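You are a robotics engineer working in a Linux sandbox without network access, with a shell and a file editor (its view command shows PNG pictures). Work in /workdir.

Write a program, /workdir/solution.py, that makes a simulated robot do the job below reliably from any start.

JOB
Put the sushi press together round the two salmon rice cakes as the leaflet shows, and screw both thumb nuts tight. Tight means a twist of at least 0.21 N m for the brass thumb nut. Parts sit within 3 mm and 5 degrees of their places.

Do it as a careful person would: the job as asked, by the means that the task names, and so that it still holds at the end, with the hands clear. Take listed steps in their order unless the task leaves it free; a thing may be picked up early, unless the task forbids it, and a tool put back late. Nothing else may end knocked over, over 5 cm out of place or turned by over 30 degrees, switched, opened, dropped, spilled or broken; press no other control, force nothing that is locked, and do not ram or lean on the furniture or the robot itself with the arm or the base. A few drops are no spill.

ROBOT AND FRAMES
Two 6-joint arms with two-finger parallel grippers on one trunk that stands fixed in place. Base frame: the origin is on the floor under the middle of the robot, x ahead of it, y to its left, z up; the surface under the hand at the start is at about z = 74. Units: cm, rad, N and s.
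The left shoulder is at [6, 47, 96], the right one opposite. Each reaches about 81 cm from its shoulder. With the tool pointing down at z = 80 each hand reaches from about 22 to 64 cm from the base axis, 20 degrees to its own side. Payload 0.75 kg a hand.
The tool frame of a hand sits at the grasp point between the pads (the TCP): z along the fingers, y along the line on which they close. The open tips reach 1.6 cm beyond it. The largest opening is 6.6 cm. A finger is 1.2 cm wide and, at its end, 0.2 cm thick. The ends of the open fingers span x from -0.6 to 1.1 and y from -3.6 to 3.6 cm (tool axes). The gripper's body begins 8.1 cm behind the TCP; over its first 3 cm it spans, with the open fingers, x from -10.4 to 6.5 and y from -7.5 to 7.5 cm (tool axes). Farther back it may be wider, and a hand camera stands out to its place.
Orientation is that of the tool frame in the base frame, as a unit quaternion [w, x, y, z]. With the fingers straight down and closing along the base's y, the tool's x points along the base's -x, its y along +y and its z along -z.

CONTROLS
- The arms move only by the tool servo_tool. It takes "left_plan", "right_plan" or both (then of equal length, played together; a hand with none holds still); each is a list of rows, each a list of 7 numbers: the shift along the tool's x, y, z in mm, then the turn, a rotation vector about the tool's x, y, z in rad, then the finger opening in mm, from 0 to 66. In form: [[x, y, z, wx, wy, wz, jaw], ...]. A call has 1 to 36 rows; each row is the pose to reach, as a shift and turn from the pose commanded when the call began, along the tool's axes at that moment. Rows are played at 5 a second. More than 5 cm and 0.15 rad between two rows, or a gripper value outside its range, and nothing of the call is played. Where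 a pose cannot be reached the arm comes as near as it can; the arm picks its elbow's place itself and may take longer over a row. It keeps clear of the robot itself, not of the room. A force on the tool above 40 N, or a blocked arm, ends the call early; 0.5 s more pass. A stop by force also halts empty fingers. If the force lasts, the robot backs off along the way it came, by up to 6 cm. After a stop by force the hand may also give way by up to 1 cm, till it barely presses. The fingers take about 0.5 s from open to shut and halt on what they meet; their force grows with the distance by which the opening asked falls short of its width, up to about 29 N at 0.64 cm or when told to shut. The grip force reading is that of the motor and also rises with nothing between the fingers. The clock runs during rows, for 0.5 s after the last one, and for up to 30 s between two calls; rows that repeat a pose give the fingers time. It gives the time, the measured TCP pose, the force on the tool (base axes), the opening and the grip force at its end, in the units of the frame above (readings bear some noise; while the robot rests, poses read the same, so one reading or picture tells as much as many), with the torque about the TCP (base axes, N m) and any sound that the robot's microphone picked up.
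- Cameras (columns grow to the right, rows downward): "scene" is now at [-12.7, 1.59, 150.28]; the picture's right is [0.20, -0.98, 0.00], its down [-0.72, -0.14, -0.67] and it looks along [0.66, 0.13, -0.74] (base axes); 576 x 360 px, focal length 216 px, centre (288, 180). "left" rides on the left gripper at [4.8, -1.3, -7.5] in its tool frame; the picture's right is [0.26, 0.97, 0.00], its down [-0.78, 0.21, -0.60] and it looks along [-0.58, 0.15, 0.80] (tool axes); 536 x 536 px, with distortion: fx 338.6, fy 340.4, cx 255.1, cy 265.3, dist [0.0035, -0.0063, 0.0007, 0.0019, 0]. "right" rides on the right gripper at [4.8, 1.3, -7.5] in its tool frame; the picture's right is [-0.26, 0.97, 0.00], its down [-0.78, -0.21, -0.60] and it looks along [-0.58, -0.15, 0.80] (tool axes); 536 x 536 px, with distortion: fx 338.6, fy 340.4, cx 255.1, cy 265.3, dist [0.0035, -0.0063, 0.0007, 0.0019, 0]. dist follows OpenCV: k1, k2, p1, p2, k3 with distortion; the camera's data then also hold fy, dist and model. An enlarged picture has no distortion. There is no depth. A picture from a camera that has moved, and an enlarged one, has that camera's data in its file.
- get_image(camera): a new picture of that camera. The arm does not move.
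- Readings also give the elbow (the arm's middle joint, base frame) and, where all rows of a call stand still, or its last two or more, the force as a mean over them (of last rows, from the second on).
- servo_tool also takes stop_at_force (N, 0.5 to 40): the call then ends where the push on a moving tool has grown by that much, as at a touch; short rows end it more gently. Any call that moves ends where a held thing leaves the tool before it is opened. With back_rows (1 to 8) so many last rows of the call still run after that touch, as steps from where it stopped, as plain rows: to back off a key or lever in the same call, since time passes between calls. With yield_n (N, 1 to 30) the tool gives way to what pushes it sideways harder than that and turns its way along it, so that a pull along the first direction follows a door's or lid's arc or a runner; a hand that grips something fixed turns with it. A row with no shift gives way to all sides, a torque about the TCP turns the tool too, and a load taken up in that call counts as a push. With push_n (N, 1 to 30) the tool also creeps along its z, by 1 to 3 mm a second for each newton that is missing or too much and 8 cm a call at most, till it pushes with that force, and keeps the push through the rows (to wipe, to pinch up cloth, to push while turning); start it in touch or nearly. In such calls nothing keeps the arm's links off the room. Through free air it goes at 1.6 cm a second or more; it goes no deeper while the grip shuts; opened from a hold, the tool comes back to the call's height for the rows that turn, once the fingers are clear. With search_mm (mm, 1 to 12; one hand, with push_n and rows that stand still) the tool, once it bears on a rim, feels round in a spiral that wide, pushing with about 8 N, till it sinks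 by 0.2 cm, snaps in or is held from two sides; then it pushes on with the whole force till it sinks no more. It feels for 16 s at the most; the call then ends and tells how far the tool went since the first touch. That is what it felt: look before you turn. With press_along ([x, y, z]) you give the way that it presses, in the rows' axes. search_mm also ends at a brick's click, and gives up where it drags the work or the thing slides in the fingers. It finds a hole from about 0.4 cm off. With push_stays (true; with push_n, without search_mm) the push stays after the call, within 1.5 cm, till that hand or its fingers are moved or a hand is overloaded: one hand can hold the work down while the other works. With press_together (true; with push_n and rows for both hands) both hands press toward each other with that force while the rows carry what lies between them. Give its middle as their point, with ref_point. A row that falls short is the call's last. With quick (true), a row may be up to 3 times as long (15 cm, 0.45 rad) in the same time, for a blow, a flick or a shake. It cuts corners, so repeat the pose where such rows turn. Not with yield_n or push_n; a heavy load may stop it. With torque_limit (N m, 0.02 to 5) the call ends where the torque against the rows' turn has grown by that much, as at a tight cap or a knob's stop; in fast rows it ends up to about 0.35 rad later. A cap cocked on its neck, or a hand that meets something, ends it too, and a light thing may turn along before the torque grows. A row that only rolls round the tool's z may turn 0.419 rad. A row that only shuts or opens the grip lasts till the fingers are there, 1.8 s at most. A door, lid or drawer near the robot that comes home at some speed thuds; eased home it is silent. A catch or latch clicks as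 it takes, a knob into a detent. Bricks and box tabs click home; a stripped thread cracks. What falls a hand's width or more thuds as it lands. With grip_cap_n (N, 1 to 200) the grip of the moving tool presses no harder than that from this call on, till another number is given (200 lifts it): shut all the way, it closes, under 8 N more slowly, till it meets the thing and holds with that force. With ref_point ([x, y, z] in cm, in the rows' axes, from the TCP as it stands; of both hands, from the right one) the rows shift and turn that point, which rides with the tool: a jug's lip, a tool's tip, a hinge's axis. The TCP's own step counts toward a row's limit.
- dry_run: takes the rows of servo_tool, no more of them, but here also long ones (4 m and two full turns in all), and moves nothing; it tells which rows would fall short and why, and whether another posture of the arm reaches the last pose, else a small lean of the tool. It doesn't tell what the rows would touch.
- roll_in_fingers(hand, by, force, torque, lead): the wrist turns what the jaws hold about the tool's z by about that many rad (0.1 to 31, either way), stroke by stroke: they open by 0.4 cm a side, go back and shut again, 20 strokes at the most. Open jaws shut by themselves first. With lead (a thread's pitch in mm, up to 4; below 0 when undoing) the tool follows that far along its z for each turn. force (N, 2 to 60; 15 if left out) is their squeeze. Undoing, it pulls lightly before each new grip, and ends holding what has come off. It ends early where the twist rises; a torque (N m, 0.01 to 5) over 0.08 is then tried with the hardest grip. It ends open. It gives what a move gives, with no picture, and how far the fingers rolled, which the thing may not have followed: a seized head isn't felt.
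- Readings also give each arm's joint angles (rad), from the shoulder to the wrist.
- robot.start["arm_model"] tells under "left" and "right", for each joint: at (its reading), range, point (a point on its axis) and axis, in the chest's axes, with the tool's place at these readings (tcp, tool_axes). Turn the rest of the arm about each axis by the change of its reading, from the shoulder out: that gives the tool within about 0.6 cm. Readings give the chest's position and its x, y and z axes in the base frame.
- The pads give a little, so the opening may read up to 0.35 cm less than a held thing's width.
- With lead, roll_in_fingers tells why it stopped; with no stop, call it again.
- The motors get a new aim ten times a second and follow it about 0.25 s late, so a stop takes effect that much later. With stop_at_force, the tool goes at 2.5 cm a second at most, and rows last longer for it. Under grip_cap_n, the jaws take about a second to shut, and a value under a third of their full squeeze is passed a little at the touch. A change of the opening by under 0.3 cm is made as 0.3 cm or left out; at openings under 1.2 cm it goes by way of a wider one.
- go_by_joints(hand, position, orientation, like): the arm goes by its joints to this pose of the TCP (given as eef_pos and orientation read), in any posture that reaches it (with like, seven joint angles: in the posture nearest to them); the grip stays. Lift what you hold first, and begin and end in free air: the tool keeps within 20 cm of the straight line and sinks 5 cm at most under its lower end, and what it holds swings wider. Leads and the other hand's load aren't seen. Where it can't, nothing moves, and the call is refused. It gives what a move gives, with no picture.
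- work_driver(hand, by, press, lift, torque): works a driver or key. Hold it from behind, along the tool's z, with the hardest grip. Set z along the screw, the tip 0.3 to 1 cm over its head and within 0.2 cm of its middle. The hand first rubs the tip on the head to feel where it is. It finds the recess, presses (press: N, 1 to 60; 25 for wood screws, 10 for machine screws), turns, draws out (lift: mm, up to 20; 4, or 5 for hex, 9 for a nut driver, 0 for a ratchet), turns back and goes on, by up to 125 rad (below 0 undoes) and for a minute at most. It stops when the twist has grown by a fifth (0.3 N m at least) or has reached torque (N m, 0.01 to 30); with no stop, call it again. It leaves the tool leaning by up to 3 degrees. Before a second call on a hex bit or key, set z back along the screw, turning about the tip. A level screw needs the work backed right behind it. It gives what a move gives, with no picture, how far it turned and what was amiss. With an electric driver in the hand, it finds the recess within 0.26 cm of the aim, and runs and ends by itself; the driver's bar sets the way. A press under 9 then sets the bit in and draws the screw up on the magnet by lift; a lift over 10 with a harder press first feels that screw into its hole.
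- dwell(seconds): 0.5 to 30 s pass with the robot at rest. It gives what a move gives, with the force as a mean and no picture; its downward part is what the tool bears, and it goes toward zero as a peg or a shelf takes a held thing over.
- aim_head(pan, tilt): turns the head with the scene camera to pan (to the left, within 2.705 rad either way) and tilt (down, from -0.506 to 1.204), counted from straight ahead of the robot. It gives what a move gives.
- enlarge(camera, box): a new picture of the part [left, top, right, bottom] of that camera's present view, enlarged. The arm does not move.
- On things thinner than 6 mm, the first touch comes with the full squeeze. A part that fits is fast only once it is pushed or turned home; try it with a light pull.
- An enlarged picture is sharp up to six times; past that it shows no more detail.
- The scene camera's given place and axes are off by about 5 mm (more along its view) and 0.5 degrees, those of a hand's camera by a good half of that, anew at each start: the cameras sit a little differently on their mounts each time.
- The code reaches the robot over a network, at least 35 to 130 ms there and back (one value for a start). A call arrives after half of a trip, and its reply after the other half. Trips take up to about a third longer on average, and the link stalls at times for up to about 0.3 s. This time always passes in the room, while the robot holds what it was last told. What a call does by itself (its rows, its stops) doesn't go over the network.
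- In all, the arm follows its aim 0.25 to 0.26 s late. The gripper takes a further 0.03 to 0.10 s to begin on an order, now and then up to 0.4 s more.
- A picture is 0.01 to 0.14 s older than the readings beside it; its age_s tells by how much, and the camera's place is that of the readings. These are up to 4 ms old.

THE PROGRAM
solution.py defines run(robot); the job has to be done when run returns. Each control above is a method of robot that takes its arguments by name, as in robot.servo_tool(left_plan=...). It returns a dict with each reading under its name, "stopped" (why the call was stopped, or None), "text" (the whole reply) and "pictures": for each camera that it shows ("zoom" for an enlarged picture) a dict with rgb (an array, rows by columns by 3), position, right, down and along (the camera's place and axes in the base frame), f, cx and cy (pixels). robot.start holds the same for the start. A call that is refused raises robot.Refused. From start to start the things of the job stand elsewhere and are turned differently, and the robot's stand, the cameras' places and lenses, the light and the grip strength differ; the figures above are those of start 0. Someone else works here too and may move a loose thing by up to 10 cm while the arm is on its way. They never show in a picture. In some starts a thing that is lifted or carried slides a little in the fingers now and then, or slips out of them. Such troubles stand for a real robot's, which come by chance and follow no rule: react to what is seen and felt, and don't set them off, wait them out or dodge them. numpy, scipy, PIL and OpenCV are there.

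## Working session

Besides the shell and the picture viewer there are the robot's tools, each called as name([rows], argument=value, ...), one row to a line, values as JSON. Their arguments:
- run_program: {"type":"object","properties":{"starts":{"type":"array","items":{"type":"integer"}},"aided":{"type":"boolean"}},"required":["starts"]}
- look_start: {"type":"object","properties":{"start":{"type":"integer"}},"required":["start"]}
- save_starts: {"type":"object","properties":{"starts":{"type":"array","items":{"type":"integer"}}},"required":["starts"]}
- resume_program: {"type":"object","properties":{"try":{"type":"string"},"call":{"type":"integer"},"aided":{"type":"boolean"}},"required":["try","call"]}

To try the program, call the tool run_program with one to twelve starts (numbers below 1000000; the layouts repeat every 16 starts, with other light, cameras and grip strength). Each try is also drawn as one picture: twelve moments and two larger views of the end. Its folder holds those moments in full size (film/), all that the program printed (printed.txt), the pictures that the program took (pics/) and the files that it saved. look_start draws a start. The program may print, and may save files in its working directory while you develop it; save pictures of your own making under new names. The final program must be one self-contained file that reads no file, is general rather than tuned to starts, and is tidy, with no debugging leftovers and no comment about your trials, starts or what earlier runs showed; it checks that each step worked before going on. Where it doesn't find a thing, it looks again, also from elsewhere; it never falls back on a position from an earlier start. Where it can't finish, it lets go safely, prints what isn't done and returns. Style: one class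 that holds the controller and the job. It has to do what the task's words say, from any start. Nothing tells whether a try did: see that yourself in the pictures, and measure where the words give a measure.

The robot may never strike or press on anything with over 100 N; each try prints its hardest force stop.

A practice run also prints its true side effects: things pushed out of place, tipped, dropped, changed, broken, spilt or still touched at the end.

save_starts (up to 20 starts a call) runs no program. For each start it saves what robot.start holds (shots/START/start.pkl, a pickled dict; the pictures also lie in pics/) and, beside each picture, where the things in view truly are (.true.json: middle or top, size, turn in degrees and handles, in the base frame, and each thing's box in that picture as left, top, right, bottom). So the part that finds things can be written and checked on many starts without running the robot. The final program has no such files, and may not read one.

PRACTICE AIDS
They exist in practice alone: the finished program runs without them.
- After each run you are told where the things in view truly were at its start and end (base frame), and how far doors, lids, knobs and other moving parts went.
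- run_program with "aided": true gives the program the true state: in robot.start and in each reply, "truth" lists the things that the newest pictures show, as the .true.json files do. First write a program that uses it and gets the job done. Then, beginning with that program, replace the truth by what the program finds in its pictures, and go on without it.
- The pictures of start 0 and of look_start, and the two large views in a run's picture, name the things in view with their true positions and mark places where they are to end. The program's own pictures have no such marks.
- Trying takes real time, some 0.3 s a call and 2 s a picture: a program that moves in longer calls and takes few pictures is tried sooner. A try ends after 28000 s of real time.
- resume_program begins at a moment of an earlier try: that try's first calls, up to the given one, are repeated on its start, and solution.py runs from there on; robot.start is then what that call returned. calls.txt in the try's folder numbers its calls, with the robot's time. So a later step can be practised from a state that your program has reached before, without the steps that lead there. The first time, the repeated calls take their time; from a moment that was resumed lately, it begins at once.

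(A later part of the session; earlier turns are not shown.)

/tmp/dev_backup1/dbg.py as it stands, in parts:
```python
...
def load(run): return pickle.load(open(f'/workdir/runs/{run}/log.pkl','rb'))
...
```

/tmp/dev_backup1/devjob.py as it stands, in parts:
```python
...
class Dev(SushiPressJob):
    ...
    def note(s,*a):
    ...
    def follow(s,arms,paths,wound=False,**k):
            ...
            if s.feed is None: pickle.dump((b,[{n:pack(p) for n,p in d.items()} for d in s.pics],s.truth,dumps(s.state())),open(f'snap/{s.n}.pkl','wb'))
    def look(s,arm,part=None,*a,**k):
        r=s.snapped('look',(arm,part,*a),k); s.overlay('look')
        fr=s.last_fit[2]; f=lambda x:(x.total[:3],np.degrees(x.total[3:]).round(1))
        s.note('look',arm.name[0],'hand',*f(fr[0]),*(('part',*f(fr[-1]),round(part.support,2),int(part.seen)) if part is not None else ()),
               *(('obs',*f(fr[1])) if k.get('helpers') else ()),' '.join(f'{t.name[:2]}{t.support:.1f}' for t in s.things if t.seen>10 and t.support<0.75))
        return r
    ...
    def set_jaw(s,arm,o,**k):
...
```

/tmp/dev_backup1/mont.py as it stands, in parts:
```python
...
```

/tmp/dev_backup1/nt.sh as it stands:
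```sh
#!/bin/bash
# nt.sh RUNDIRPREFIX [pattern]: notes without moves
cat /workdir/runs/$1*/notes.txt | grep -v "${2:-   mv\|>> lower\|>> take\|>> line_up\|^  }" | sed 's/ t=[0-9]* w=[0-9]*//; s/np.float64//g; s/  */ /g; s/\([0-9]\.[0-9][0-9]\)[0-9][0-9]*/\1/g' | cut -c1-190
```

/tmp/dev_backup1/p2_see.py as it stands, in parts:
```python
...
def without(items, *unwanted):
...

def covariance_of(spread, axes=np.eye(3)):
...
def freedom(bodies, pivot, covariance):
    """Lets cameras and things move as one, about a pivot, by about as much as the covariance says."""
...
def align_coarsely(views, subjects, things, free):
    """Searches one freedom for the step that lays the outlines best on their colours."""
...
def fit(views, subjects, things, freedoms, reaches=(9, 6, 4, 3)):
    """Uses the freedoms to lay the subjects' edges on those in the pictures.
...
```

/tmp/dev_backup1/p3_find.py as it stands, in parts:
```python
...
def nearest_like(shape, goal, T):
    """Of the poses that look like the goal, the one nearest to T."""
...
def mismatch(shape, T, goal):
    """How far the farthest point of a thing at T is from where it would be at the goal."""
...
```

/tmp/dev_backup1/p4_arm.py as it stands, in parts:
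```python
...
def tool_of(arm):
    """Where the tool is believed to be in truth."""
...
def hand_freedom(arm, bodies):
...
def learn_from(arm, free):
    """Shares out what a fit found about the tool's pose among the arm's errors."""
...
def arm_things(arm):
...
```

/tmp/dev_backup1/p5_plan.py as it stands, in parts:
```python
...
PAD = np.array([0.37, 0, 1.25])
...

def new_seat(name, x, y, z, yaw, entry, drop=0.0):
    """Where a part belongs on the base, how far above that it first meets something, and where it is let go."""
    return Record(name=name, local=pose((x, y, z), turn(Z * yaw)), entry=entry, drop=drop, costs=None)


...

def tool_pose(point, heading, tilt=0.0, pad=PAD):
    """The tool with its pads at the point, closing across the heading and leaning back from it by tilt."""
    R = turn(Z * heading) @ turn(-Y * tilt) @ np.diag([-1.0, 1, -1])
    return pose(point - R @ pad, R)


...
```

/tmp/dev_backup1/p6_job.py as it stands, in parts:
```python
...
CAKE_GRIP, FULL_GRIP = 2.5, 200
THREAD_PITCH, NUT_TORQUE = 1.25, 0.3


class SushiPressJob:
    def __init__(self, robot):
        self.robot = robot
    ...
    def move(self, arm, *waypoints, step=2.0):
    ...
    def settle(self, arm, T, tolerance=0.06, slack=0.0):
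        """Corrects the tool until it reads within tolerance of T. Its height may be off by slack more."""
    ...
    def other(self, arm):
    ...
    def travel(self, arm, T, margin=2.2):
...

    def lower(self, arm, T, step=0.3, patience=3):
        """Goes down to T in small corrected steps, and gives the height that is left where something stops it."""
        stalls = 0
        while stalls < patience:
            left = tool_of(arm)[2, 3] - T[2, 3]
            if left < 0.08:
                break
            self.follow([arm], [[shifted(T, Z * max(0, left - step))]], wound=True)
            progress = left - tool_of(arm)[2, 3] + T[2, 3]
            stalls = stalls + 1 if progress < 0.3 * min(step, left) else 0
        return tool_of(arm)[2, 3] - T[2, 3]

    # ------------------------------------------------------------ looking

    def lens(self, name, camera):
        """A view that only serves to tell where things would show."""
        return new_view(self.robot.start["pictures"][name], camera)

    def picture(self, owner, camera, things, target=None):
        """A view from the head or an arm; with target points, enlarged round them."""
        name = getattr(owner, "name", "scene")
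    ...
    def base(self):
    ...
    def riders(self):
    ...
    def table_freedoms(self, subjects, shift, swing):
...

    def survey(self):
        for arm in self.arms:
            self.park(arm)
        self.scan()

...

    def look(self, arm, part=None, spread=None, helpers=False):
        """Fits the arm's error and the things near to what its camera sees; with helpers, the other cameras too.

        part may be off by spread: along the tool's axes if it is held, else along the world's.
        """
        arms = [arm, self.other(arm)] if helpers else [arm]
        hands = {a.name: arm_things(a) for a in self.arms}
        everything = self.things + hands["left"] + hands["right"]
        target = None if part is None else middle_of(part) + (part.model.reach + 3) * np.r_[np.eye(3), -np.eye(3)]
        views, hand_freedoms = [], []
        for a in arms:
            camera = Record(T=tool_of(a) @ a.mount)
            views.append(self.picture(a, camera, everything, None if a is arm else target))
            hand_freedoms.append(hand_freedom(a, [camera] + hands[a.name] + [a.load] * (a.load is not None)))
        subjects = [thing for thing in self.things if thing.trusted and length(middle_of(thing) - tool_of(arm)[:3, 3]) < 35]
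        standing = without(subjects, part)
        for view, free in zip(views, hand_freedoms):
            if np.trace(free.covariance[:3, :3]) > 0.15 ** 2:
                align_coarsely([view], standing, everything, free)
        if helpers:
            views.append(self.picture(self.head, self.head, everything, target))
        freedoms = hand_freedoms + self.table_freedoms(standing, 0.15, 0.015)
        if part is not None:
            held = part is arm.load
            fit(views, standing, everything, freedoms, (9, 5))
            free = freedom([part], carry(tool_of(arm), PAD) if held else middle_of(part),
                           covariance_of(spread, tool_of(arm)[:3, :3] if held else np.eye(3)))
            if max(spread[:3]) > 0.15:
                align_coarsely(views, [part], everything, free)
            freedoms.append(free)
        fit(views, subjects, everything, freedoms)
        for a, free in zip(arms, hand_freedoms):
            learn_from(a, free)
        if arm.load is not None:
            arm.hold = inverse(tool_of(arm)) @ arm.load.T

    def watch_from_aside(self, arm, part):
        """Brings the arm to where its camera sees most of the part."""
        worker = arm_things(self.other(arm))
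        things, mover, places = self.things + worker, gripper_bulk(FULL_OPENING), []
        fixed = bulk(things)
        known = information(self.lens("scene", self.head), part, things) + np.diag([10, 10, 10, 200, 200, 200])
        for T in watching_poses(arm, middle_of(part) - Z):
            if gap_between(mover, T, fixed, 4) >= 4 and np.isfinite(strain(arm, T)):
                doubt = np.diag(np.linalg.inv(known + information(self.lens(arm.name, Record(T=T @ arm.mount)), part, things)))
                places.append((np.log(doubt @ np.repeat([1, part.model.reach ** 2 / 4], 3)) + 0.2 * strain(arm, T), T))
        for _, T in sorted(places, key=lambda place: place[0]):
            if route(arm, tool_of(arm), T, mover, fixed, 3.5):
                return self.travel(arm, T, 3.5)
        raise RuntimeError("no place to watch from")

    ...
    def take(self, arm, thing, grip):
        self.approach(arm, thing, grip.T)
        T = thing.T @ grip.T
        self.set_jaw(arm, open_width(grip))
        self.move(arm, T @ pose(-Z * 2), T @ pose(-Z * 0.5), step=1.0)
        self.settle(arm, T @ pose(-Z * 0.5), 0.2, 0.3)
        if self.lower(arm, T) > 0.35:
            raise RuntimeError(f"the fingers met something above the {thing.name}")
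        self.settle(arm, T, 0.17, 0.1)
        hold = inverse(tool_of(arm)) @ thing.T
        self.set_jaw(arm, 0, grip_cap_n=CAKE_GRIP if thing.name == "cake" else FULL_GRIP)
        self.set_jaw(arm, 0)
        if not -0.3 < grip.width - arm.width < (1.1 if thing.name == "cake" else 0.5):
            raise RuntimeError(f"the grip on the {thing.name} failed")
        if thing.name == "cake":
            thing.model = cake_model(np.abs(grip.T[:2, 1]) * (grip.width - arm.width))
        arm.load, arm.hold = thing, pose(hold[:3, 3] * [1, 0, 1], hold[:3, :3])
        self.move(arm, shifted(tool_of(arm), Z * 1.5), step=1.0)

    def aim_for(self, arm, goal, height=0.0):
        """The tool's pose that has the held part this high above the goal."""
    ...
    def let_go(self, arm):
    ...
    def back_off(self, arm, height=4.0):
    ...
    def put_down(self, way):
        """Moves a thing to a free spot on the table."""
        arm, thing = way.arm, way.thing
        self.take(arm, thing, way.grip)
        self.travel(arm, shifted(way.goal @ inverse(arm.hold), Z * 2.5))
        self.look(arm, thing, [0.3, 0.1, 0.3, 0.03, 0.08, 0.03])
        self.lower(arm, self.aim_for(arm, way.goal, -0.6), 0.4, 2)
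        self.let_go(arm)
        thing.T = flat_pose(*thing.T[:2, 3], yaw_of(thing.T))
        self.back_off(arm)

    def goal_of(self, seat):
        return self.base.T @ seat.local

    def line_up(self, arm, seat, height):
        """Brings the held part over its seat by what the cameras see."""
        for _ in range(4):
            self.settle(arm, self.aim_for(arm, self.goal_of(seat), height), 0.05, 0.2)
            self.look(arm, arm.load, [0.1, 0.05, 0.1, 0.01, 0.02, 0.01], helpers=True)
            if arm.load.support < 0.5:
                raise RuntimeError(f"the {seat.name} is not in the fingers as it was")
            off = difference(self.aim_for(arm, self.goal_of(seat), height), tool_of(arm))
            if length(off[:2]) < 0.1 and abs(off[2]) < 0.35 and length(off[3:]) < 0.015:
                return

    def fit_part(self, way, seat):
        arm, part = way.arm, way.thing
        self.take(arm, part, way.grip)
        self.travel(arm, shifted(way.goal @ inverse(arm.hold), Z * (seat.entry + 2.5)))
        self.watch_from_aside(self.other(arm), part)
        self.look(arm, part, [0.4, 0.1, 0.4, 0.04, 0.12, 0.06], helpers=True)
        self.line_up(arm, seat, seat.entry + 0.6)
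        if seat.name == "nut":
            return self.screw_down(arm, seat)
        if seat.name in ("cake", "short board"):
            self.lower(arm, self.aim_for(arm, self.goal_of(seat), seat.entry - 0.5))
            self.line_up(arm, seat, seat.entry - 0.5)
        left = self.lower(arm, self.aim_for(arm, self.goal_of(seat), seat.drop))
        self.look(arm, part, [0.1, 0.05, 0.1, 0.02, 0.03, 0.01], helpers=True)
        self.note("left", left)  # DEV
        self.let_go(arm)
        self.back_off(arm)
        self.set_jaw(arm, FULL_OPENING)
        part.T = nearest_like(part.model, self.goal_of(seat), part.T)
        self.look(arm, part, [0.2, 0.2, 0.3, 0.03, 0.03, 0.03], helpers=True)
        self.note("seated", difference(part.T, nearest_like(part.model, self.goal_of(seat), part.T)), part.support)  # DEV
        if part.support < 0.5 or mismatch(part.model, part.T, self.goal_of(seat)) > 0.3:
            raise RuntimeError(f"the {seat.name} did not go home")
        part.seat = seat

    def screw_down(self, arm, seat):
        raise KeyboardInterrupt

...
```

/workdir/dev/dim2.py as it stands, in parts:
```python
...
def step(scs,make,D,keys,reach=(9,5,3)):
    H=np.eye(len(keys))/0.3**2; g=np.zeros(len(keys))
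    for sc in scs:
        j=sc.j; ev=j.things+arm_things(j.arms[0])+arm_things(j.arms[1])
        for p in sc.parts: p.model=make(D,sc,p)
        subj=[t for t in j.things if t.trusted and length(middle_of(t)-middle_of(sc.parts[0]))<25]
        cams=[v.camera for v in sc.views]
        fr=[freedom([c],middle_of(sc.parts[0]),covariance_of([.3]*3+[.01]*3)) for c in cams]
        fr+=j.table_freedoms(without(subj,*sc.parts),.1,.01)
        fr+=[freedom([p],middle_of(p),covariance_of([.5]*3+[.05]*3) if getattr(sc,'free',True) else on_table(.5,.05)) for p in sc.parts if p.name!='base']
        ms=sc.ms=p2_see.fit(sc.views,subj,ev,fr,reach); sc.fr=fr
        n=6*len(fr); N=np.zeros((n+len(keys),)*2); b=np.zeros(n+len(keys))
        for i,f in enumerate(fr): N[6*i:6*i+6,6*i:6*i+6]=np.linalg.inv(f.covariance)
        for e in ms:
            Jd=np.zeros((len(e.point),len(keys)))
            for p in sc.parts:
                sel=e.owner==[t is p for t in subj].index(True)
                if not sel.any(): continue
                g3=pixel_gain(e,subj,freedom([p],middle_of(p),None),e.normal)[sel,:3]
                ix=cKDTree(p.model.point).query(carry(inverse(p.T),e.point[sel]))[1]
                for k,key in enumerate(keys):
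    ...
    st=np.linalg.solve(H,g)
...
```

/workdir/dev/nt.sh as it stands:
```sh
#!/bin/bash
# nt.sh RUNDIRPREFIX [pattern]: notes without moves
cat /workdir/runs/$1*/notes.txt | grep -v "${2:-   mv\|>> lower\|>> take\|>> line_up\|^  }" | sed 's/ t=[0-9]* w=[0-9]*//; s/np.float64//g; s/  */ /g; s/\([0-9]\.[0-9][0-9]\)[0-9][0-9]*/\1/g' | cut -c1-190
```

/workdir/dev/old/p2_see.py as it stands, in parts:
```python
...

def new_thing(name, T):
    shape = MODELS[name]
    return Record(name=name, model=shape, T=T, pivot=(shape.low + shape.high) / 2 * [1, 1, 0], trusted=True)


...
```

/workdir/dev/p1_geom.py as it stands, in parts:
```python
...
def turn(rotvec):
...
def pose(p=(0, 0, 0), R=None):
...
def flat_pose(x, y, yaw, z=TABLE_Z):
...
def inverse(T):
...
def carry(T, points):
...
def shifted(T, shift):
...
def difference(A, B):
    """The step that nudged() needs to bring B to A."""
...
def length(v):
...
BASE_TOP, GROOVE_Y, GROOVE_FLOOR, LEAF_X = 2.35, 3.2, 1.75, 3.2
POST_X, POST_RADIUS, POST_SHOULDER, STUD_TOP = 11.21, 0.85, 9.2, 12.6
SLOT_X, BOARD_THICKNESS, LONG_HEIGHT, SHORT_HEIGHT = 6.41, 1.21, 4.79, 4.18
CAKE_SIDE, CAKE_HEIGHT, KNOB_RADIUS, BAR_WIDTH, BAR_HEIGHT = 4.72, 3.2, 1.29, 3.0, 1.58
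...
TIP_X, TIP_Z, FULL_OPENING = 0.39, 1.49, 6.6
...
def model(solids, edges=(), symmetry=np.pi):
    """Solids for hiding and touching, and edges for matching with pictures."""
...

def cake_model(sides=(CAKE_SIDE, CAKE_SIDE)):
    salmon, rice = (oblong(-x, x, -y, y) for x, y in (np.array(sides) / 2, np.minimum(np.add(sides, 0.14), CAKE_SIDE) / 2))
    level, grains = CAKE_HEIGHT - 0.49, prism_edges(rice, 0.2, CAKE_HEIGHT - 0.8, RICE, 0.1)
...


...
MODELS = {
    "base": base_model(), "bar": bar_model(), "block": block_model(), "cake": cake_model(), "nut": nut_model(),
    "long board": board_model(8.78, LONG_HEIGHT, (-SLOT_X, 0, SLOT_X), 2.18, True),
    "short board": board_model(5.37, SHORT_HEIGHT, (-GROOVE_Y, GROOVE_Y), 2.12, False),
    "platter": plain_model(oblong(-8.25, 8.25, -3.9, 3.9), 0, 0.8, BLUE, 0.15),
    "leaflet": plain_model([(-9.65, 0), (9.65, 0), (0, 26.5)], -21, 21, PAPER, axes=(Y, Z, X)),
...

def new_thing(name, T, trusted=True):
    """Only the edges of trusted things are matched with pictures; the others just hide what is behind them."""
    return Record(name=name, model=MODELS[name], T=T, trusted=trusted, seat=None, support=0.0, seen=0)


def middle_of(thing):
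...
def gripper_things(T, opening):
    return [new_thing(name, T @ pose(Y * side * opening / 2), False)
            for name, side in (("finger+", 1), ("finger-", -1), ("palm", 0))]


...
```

```bash
cd /workdir/dev; cat > ed.py <<'E'
def sub(f,a,b,cnt=1):
    s=open(f).read(); assert a in s,(f,a); open(f,'w').write(s.replace(a,b,cnt))
def between(f,a,b,new):
    s=open(f).read(); i=s.index(a); j=s.index(b,i) if b else len(s); open(f,'w').write(s[:i]+new+s[j:])
E
python3 - <<'E'
from ed import *
g='p1_geom.py'
sub(g,'def cake_model(sides=','def cake_model(size=')
sub(g,'(np.array(sides) / 2, np.minimum(np.add(sides, 0.14)','(np.array(size) / 2, np.minimum(np.add(size, 0.14)')
f='p5_plan.py'
between(f,'def new_seat','def tool_pose','''def new_seat(name, x, y, z, yaw, top, drop=0.0):
    """Where a part belongs on the base, the level at which it first meets something, and how far it is left to drop."""
    return Record(name=name, local=pose((x, y, z), turn(Z * yaw)), entry=top - z, drop=drop, costs=None)


BOARD_TOP = GROOVE_FLOOR + LONG_HEIGHT
SEATS = ([new_seat("long board", 0, y, GROOVE_FLOOR, 0, BASE_TOP) for y in (GROOVE_Y, -GROOVE_Y)]
         + [new_seat("cake", x, 0, BASE_TOP, 0, BOARD_TOP) for x in (-LEAF_X, LEAF_X)]
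         + [new_seat("short board", x, 0, BASE_TOP, np.pi / 2, BOARD_TOP, 0.6) for x in (0, SLOT_X, -SLOT_X)]
         + [new_seat("block", x, 0, BASE_TOP + CAKE_HEIGHT, 0, BOARD_TOP, 0.3) for x in (-LEAF_X, LEAF_X)]
         + [new_seat("bar", 0, 0, POST_SHOULDER, 0, STUD_TOP)]
         + [new_seat("nut", x, 0, POST_SHOULDER + BAR_HEIGHT, 0, STUD_TOP) for x in (POST_X, -POST_X)])
# How far a seated part may shift along and turn about its own axes.
PLAY = {"long board": (0.08, 0.04, 0.04, 0.05, 0.004, 0.004), "cake": (0.12, 0.12, 0.05, 0.01, 0.01, 0.03),
        "short board": (0.05, 0.08, 0.1, 0.02, 0.02, 0.015), "block": (0.08, 0.08, 0.1, 0.02, 0.02, 0.02),
        "bar": (0.05, 0.05, 0.05, 0.01, 0.005, 0.005), "nut": (0.04, 0.04, 0.1, 0.01, 0.01, 0.001)}


''')
f='p6_job.py'
between(f,'    def lower(','    # ------------------------------------------------------------ looking','''    def lower(self, arm, T, firmness=0.55, step=0.3):
        """Goes down to T in small corrected steps, and gives the height that is left where something stops it.

        The arm is a spring of about 5 N a cm: it gives up when its command has run ahead by firmness (cm).
        """
        pressed = 0.0
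        while pressed < firmness:
            left = tool_of(arm)[2, 3] - T[2, 3]
            if left < 0.06:
                break
            self.follow([arm], [[shifted(T, Z * max(0, left - step))]], wound=True)
            progress = left - tool_of(arm)[2, 3] + T[2, 3]
            pressed = max(0.0, pressed + np.clip(left, 0.2, step) - progress)
        return tool_of(arm)[2, 3] - T[2, 3]

''')
sub(f,'''    def survey(self):''','''    def rider_freedoms(self, subjects):
        """Lets each seated part use the play that it has in its seat."""
        freedoms = []
        for thing in subjects:
            if thing.seat is not None:
                home = self.home_of(thing, thing.seat)
                freedoms.append(freedom([thing], home[:3, 3], covariance_of(PLAY[thing.name], home[:3, :3])))
                freedoms[-1].total = difference(thing.T, home)
        return freedoms

    def home_of(self, thing, seat):
        return nearest_like(thing.model, self.base.T @ seat.local, thing.T)

    def survey(self):''')
between(f,'    def look(','    def watch_from_aside','''    def look(self, arm, part=None, spread=None, helpers=False):
        """Fits the arm's error and the things near to what its camera sees; with helpers, the other cameras too.

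        part may be off by spread: along the tool's axes if it is held, else along the world's.
        """
        if arm.load is not None and arm.load.name == "cake":
            arm.load.model = cake_model(np.where(np.abs(arm.hold[1, :2]) > 0.7, arm.width, CAKE_SIDE))
        arms = [arm, self.other(arm)] if helpers else [arm]
        hands = {a.name: arm_things(a) for a in self.arms}
        everything = self.things + hands["left"] + hands["right"]
        target = None if part is None else middle_of(part) + (part.model.reach + 3) * np.r_[np.eye(3), -np.eye(3)]
        views, hand_freedoms = [], []
        for a in arms:
            camera = Record(T=tool_of(a) @ a.mount)
            views.append(self.picture(a, camera, everything, None if a is arm else target))
            hand_freedoms.append(hand_freedom(a, [camera] + hands[a.name] + [a.load] * (a.load is not None)))
        subjects = [thing for thing in self.things if length(middle_of(thing) - tool_of(arm)[:3, 3]) < 35]
        standing = without(subjects, part)
        for view, free in zip(views, hand_freedoms):
            if np.trace(free.covariance[:3, :3]) > 0.15 ** 2:
                align_coarsely([view], standing, everything, free)
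        if helpers:
            views.append(self.picture(self.head, self.head, everything, target))
        freedoms = hand_freedoms + self.table_freedoms(standing, 0.15, 0.015)
        if part is not None:
            held = part is arm.load
            fit(views, standing, everything, freedoms, (9, 5))
            freedoms.append(track(views, part, everything, carry(tool_of(arm), PAD) if held else middle_of(part),
                                  covariance_of(spread, tool_of(arm)[:3, :3] if held else np.eye(3))))
        fit(views, subjects, everything, freedoms + self.rider_freedoms(standing))
        for a, free in zip(arms, hand_freedoms):
            learn_from(a, free)
        if arm.load is not None:
            arm.hold = inverse(tool_of(arm)) @ arm.load.T

''')
between(f,'        if thing.name == "cake":\n            thing.model','        arm.load, arm.hold','')
sub(f,'self.lower(arm, self.aim_for(arm, way.goal, -0.6), 0.4, 2)','self.lower(arm, self.aim_for(arm, way.goal, -0.6))')
between(f,'    def goal_of','    def screw_down','''    def goal_of(self, seat):
        """Where a part has to go in. That follows the long boards' slots where these guide it."""
        shift = swing = 0.0
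        if seat.name in ("short board", "block"):
            places = [carry(inverse(self.base.T), thing.T[:3, 3]) for thing in self.riders() if thing.name == "long board"]
            shift = np.mean([x for x, _, _ in places])
            swing = np.mean([-(x - shift) / y for x, y, _ in places]) * (1.0 if seat.name == "short board" else 0.5)
        return self.base.T @ shifted(seat.local @ flat_pose(0, 0, swing, 0), X * shift)

    def watch_load(self, arm, spread=STEADY):
        self.look(arm, arm.load, spread, helpers=True)

    def line_up(self, arm, seat, height):
        """Brings the held part over its seat by what the cameras see."""
        for _ in range(4):
            self.settle(arm, self.aim_for(arm, self.goal_of(seat), height), 0.08, 0.25)
            self.watch_load(arm)
            if arm.load.support < 0.5:
                raise RuntimeError(f"the {seat.name} is not in the fingers as it was")
            off = difference(self.aim_for(arm, self.goal_of(seat), height), tool_of(arm))
            if length(off[:2]) < 0.15 and abs(off[2]) < 0.4 and length(off[3:]) < 0.015:
                return

    def sinks_to(self, arm, seat, height, dither):
        """Lowers the held part, and tells whether it got there without catching or pushing a board aside."""
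        left = self.lower(arm, shifted(self.aim_for(arm, self.goal_of(seat), height), dither))
        self.watch_load(arm, SHAKEN)
        off = mismatch(arm.load.model, arm.load.T, shifted(self.goal_of(seat), Z * height))
        leaning = [max(np.hypot(*thing.T[:2, 2]), 0.6 - thing.support) for thing in self.riders() if thing.name == "long board"]
        self.note("sink", height, "left", left, "off", off, np.array(leaning))  # DEV
        return left < 0.25 and off < 0.4 and max(leaning, default=0) < 0.05

    def insert(self, arm, seat):
        """Lowers the held part into its seat. Where it catches, it is lifted and tried again."""
        stages = [seat.entry - 0.45, seat.drop] if seat.entry > 2 else [seat.drop]
        for attempt in range(10):
            self.line_up(arm, seat, seat.entry + 0.7)
            dither = turn(Z * 2.4 * attempt) @ X * 0.03 * max(0, attempt - 2)
            if all(self.sinks_to(arm, seat, height, dither) for height in stages):
                return
            self.move(arm, self.aim_for(arm, self.goal_of(seat), seat.entry + 1.0), step=0.7)
        raise RuntimeError(f"the {seat.name} does not go in")

    def fit_part(self, way, seat):
        arm, part = way.arm, way.thing
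        self.take(arm, part, way.grip)
        self.travel(arm, shifted(way.goal @ inverse(arm.hold), Z * (seat.entry + 2.5)))
        self.watch_from_aside(self.other(arm), part)
        self.watch_load(arm, CARRIED)
        if seat.name == "nut":
            return self.screw_down(arm, seat)
        self.insert(arm, seat)
        self.let_go(arm)
        self.back_off(arm)
        self.set_jaw(arm, FULL_OPENING)
        part.T = self.home_of(part, seat)
        self.look(arm, part, [0.15, 0.15, 0.25, 0.03, 0.03, 0.03], helpers=True)
        self.note("seated", difference(part.T, self.home_of(part, seat)) * [1, 1, 1, 57, 57, 57], part.support)  # DEV
        if part.support < 0.5 or mismatch(part.model, part.T, self.home_of(part, seat)) > 0.33:
            raise RuntimeError(f"the {seat.name} did not go home")
        part.seat = seat

''')
sub(f,'THREAD_PITCH, NUT_TORQUE = 1.25, 0.3\n','''THREAD_PITCH, NUT_TORQUE = 1.25, 0.3
# How far a held part may have shifted along and turned about the tool's axes since it was last seen.
STEADY, SHAKEN = (0.08, 0.04, 0.08, 0.01, 0.02, 0.01), (0.12, 0.05, 0.15, 0.015, 0.04, 0.015)
CARRIED = (0.3, 0.1, 0.3, 0.04, 0.1, 0.05)
''')
open('p2_see.py','a').write('''

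def track(views, thing, things, pivot, covariance):
    """Finds a thing near its pose, searching farther where it doesn't show there. Gives a freedom for a last fit."""
    start, tried = thing.T, []
    for scale in (0, 1, 3):
        thing.T = start
        free = freedom([thing], pivot, covariance * max(scale, 1) ** 2)
        if scale:
            align_coarsely(views, [thing], things, free)
        fit(views, [thing], things, [free], (9, 6, 4))
        tried.append((thing.support - 0.04 * scale, thing.T, free))
        if thing.support > 0.85:
            break
    _, thing.T, free = max(tried, key=lambda entry: entry[0])
    return free
''')
sub('p1_geom.py','''def new_thing(name, T, trusted=True):
    """Only the edges of trusted things are matched with pictures; the others just hide what is behind them."""
    return Record(name=name, model=MODELS[name], T=T, trusted=trusted, seat=None, support=0.0, seen=0)''','''def new_thing(name, T):
    return Record(name=name, model=MODELS[name], T=T, seat=None, support=0.0, seen=0)''')
sub('p1_geom.py','pose(Y * side * opening / 2), False)','pose(Y * side * opening / 2))')
sub('devjob.py',"*(('part',*f(fr[-1]),round","*(('part',*f([x for x in fr if x.bodies[0] is part][-1]),round")
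sub('dim2.py','t.trusted and ','')
E
OMP_NUM_THREADS=1 python3 devjob.py 15 193 205 218 225 250 255 262 270 312 | sed 's/  */ /g'; ./res.sh 015_start0 233
```

```text
[193 t=0 w=0] look r hand [ 0.16 -0.04 -0.17] [ 0.3 -0.6 -0.3] part [-0.03 -0.01 0.11] [-0.3 0.5 0. ] 0.91 99 obs [0.14 0.01 0.07] [ 0.2 0. -0.1] 
[205 t=0 w=0] look r hand [ 0. 0. -0.01] [-0. 0. 0.] part [-0.04 -0. -0.04] [-0.1 -0. -0.1] 0.9 84 obs [-0.05 -0.02 0.02] [ 0.1 0. -0. ] bl0.7
[218 t=0 w=0] look r hand [-0.03 0.05 0.03] [0. 0.1 0.1] part [-0.01 -0. 0.01] [-0.1 -0. -0. ] 0.27 48 obs [-0.01 -0.04 0.01] [-0.1 0. 0. ] ca0.3
[225 t=0 w=0] look r hand [-0.07 -0.01 0.02] [-0. -0. -0.1] part [0.04 0.14 0.05] [-1.4 -0.1 -0.3] 0.73 133 obs [-0.01 -0.05 0.03] [-0.1 0. 0.1] ca0.7
[250 t=0 w=0] look r hand [ 0.09 0.06 -0.12] [-0.1 -0.3 0.1] part [ 0.09 -0.01 -0.2 ] [-0.2 -0. -0. ] 0.95 113 obs [-0.08 -0.24 0.09] [0.1 0. 0.2] 
[255 t=0 w=0] look r hand [-0.08 -0.01 0.07] [-0. -0.1 0.1] part [-0.14 0.01 0.08] [-0. 0.8 -0.1] 0.82 103 obs [-0.1 -0.07 0.05] [0.1 0. 0. ] ca0.7
[262 t=0 w=0] look r hand [-0.08 0. 0.07] [0. 0.1 0.1] part [-0.18 0.01 0.13] [-0.7 2.6 -0.5] 0.79 94 obs [-0.04 -0.05 0.04] [-0. -0. 0.2] ca0.7
[270 t=0 w=0] look r hand [-0.1 0. 0.06] [-0. 0. 0.] part [-0.1 -0. 0.05] [-0.1 0.3 0.1] 0.8 86 obs [-0.06 -0.03 0.03] [0.1 0.1 0. ] ca0.7
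[312 t=0 w=0] look l hand [-0.13 -0.05 -0.01] [ 0.2 0. -0.1] part [ 0.13 -0.01 0.17] [ 0.1 1. -0.6] 0.86 239 obs [-0.09 0.02 -0.09] [ 0.2 -0.1 0.2] le0.6 ba0.7 lo0.2
```

resume_program(try="015_start0", call=233)

```text
start 0: the program ran to its end; ended at 833 s after 419 calls; force stops 0; side effects: press nut0 is still touched; picture: runs/018_start0/film.png
truly, at the start (base frame, cm): sushi press base middle [56.8, 3.0, 80.3], turned -90.0 degrees; long slotted board middle [41.0, 29.4, 76.4], turned -117.0 degrees; salmon rice cake middle [42.7, -20.0, 76.4], turned -61.0 degrees; pressing block middle [55.6, -15.0, 75.8], turned -94.0 degrees; long slotted board middle [51.6, 31.5, 76.4], turned -92.0 degrees; salmon rice cake middle [46.1, -27.3, 76.4], turned -68.0 degrees; pressing block middle [55.6, -26.6, 75.8], turned -86.0 degrees; short slotted board middle [66.2, 41.6, 76.1], turned 10.0 degrees; short slotted board middle [60.9, 33.8, 76.1], turned 13.0 degrees; short slotted board middle [60.8, 28.1, 76.1], turned -3.0 degrees; clamp bar middle [42.5, 5.4, 74.8], turned -104.0 degrees; brass thumb nut middle [62.1, -17.7, 74.8], turned 89.0 degrees; brass thumb nut middle [64.9, -24.7, 74.8], turned 55.0 degrees; blue oblong platter middle [44.4, -23.7, 74.4], turned -65.0 degrees
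truly, at the end (base frame, cm): sushi press base middle [32.1, 1.0, 80.3], turned -89.0 degrees; long slotted board middle [35.3, 1.0, 78.2], turned 91.0 degrees; pressing block middle [32.0, 4.2, 81.4], turned -89.0 degrees; long slotted board middle [28.9, 0.9, 78.2], turned -89.0 degrees; salmon rice cake middle [31.9, 4.0, 78.0], turned -89.0 degrees; pressing block middle [32.1, -2.2, 81.4], turned -89.0 degrees; short slotted board middle [32.2, -5.4, 78.5], turned 1.0 degrees; short slotted board middle [32.0, 1.0, 78.5], turned 1.0 degrees; short slotted board middle [31.9, 7.4, 78.5], turned 1.0 degrees; clamp bar middle [32.0, 1.1, 84.0], turned -89.0 degrees; brass thumb nut middle [32.0, 12.1, 89.8], turned 143.0 degrees; brass thumb nut middle [64.9, -24.7, 74.8], turned 55.0 degrees; blue oblong platter middle [44.4, -23.7, 74.4], turned -65.0 degrees
EXC KeyboardInterrupt()
```

```bash
cd /workdir/dev; ./nt.sh 018 | grep -v "look" | cut -c1-140
```

```text
[237] scan 15 ca0.79 sh0.85 []
[237] way cake ('right', (3.94), (0.19))
[237] >> fit_part cake
[246] grip right 4.22
[247] grip right 4.22
[269] sink 3.74 left -0.16 off 0.15 [0.01 0. ]
[282] sink 0.0 left -0.03 off 0.08 [0. 0.]
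[289] seated [-0.03 -0.3 -0.07 -0.91 0.39 0.03] 0.8
[297] scan 15 ca0.70 []
[297] way short board ('left', (1.62), (0.04))
[297] >> fit_part short board
[306] grip left 1.07
[307] grip left 1.07
[326] sink 3.74 left -0.20 off 0.34 [0.03 0.03]
[338] sink 0.6 left -0.03 off 0.08 [0. 0.]
[345] seated [ 0.01 0.03 -0. 0.27 0.54 0.22] 0.8
[353] scan 15 ca0.73 []
[353] way short board ('left', (1.98), (0.19))
[353] >> fit_part short board
[363] grip left 1.07
[364] grip left 1.07
[382] sink 3.74 left 0.00 off 0.08 [0. 0.]
[395] sink 0.6 left 0.01 off 0.09 [0. 0.]
[402] seated [-0.04 -0.03 -0.01 0.19 0.39 0.46] 0.87
[410] scan 15 ca0.78 ca0.79 sh0.82 []
[410] way short board ('left', (3.76), (0.44))
[410] >> fit_part short board
[419] grip left 1.07
[420] grip left 1.07
[438] sink 3.74 left -0.23 off 0.28 [0.01 0.01]
[448] sink 0.6 left -0.09 off 0.14 [0. 0.]
[455] seated [-0.06 0.05 0.02 0.05 0.24 -0.11] 0.92
[463] scan 15 ca0.72 sh0.78 []
[463] way block ('right', (0.06), (0.04))
[463] >> fit_part block
[472] grip right 2.44
[473] grip right 2.44
[492] sink 0.3 left -0.00 off 0.10 [0. 0.]
[499] seated [-0.07 0.08 0.07 -0.44 0.34 -0.11] 1.0
[507] scan 15 ca0.00 ca0.81 sh0.81 []
[507] way block ('right', (0.66), (0.44))
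[507] >> fit_part block
[517] grip right 2.44
[518] grip right 2.44
[536] sink 0.3 left -0.07 off 0.13 [0. 0.]
[543] seated [-0.02 0.02 0.05 -0.11 0.39 0.12] 0.99
[552] scan 15 ca0.00 ca0.00 []
[552] way bar ('left', (0.06), (0.04))
[552] >> fit_part bar
[561] grip left 2.92
[562] grip left 2.92
[581] sink 2.95 left -0.01 off 0.13 [0. 0.]
[592] sink 0.0 left 0.01 off 0.12 [0. 0.]
[599] seated [-0.03 0.1 0.02 -0.14 -0.28 0.01] 0.95
[607] scan 15 ca0.00 ca0.00 lo0.00 []
[607] way nut None
[607] relay ('right', (4.13), array([44., 4., 74.]))
[607] >> put_down 
[615] grip right 2.81
[616] grip right 2.81
[636] scan 15 ca0.00 ca0.00 lo0.00 []
[636] way nut ('left', (2.21), 0.0)
[636] >> fit_part nut
[645] grip left 2.7
[646] grip left 2.7
[652] >> screw_down left nut
[652] EXC Traceback (most recent call last):
KeyboardInterrupt

[652] end
```

View /workdir/runs/018_start0/film.png

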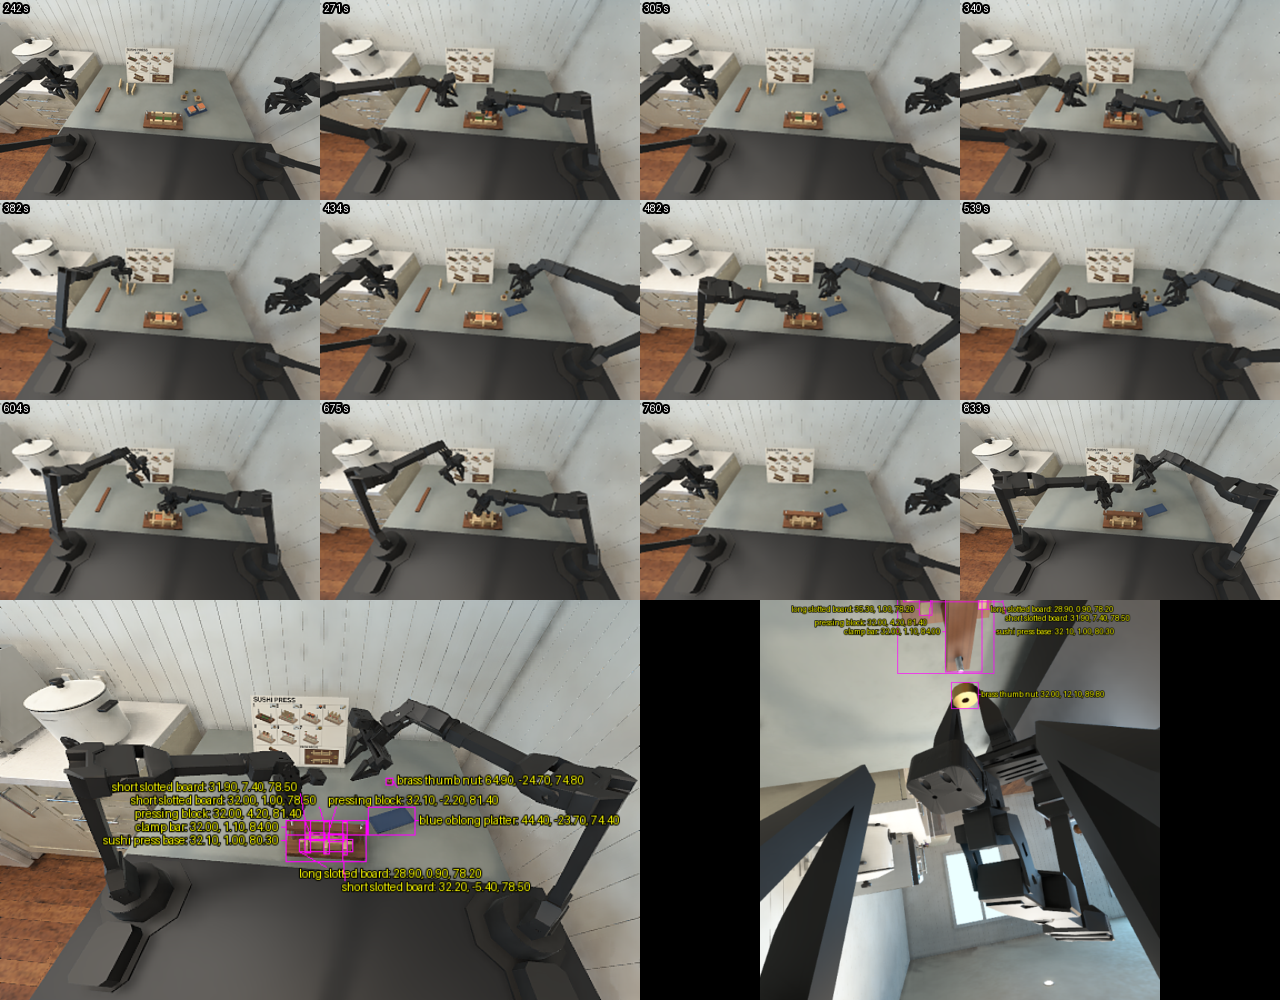

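```bash
cd /workdir/dev; R=../runs/018_start0/ov; ls $R | tr '\n' ' '; awk '/^\[(27[5-9]|28[0-9]|32[0-9]|33[0-9]) /' ../runs/018_start0/notes.txt | sed 's/ t=[0-9]* w=[0-9]*//; s/  */ /g' | cut -c1-190;  python3 mont.py 1 1.0 $R/0282_look.jpg $R/0289_look.jpg $R/0652_look.jpg
```

```text
0237_scan.jpg 0239_look.jpg 0241_look.jpg 0253_look.jpg 0263_look.jpg 0269_look.jpg 0282_look.jpg 0289_look.jpg 0297_scan.jpg 0299_look.jpg 0301_look.jpg 0313_look.jpg 0319_look.jpg 0326_look.jpg 0338_look.jpg 0345_look.jpg 0353_scan.jpg 0355_look.jpg 0357_look.jpg 0370_look.jpg 0375_look.jpg 0382_look.jpg 0395_look.jpg 0402_look.jpg 0410_scan.jpg 0412_look.jpg 0414_look.jpg 0427_look.jpg 0432_look.jpg 0438_look.jpg 0448_look.jpg 0455_look.jpg 0463_scan.jpg 0465_look.jpg 0467_look.jpg 0479_look.jpg 0484_look.jpg 0492_look.jpg 0499_look.jpg 0507_scan.jpg 0509_look.jpg 0511_look.jpg 0524_look.jpg 0529_look.jpg 0536_look.jpg 0543_look.jpg 0552_scan.jpg 0554_look.jpg 0556_look.jpg 0569_look.jpg 0575_look.jpg 0581_look.jpg 0592_look.jpg 0599_look.jpg 0607_scan.jpg 0609_look.jpg 0611_look.jpg 0619_look.jpg 0636_scan.jpg 0638_look.jpg 0640_look.jpg 0652_look.jpg [275] mv r 1 want [ 0.02 0.12 -0.3 ] err [-0.06 -0.02 -0.17] [-0.2 -0. 0.2] F [-2. -3. 1.]
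[276] mv r 1 want [ 0.06 0.02 -0.3 ] err [-0.04 -0.01 -0.12] [ 0.1 -0.1 -0.2] F [-1. -2. 1.]
[277] mv r 1 want [ 0.04 0.01 -0.3 ] err [-0.06 -0.04 -0.11] [-0.2 0.1 -0.1] F [-2. -5. 1.]
[278] mv r 1 want [ 0.06 0.04 -0.3 ] err [-0.04 -0. -0.06] [ 0.1 -0. 0.4] F [-0. 1. 2.]
[279] mv r 1 want [ 0.04 0. -0.13] err [-0.02 -0.07 -0.04] [-0.1 0.2 0.2] F [-2. -5. 2.]
[282] look r hand [-0.01 0.01 -0.04] [-0. 0. 0.] part [-0. 0. 0.07] [-0. -0.3 -0.1] 0.28 50 obs [-0.01 -0.01 -0. ] [-0. -0. 0.] ca0.3
[282] sink 0.0 left -0.038 off 0.089 [0. 0.]
[284] mv r 2 want [-0.02 0. 0.1 ] err [ 0.07 -0.02 -0.08] [-0. 0.1 0. ] F [ 2. 6. -3.]
[285] mv r 5 want [0. 0. 4.] err [-0.07 -0.2 -0.42] [-0.6 0.2 -0.2] F [ 1. 1. -2.]
[289] look r hand [ 0.03 -0. -0.02] [-0. -0. 0.] part [-0.02 -0.27 -0.07] [-0.9 0.4 0.1] 0.8 120 obs [-0.03 -0.01 -0.01] [-0.1 0.1 -0.1] ca0.4
[289] seated [-0.03 -0.3 -0.07 -0.91 0.39 0.03] 0.8
[320] mv l 1 want [ 0.05 0.05 -0.3 ] err [ 0.06 -0.03 0.05] [-0.4 -0. -0.1] F [ 1. -1. 1.]
[321] mv l 1 want [-0.06 0.03 -0.3 ] err [ 0.07 0.09 -0.13] [-0.1 0.2 0. ] F [-1. 2. 1.]
[322] mv l 1 want [-0.07 -0.09 -0.3 ] err [ 0.14 -0.07 0.01] [-0.3 -0. 0.1] F [-0. 0. 1.]
[323] mv l 1 want [-0.14 0.07 -0.18] err [-0.15 0.11 -0.21] [ 0.3 -0. 0.1] F [ 0. -1. 1.]
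[326] look l hand [-0.03 0.03 0.01] [ 0. 0. -0.] part [ 0. 0. -0.] [0.3 0. 0. ] 0.93 151 obs [ 0.03 -0.04 -0.01] [ 0. -0. -0.1] le0.7 ca0.4 ca0.6
[326] sink 3.74 left -0.208 off 0.345 [0.03 0.03]
[326] >> lower left 
[327] mv l 1 want [ 0.18 -0.15 -0.3 ] err [-0.1 0.16 -0.12] [0.5 0.2 0. ] F [-1. 2. 3.]
[328] mv l 1 want [ 0.1 -0.16 -0.3 ] err [ 0.09 -0.02 -0.02] [-0.2 0. 0.1] F [1. 0. 1.]
[329] mv l 1 want [-0.09 0.02 -0.3 ] err [ 0.06 0.01 -0.01] [-0.2 0. 0.1] F [-0. 0. 2.]
[330] mv l 1 want [-0.06 -0.01 -0.3 ] err [ 0.06 0. -0.08] [-0.1 0. 0.1] F [-1. -0. 1.]
[331] mv l 1 want [-0.06 -0. -0.3 ] err [-0.01 0.03 0.04] [-0.2 -0.1 -0.2] F [ 1. -1. 1.]
[332] mv l 1 want [ 0.01 -0.03 -0.3 ] err [-0.08 0.06 -0.24] [ 0.5 0. -0. ] F [-3. 5. -0.]
[333] mv l 1 want [ 0.08 -0.06 -0.3 ] err [0.01 0.08 0.04] [ 0.1 0.2 -0. ] F [ 0. -1. 1.]
[334] mv l 1 want [-0.01 -0.08 -0.3 ] err [-0.03 0.07 -0.07] [0.1 0.3 0.2] F [-0. -1. 2.]
[335] mv l 1 want [ 0.03 -0.07 -0.07] err [ 0.04 0.02 -0.03] [-0. -0.2 0.3] F [-0. 0. 2.]
[338] look l hand [-0.03 -0.03 -0.01] [-0. 0. -0.] part [-0. 0.01 -0.01] [ 0.3 -0.1 -0.1] 0.88 119 obs [0. 0.01 0.01] [ 0. -0. 0.] le0.7 ca0.4
[338] sink 0.6 left -0.03 off 0.087 [0. 0.]
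```

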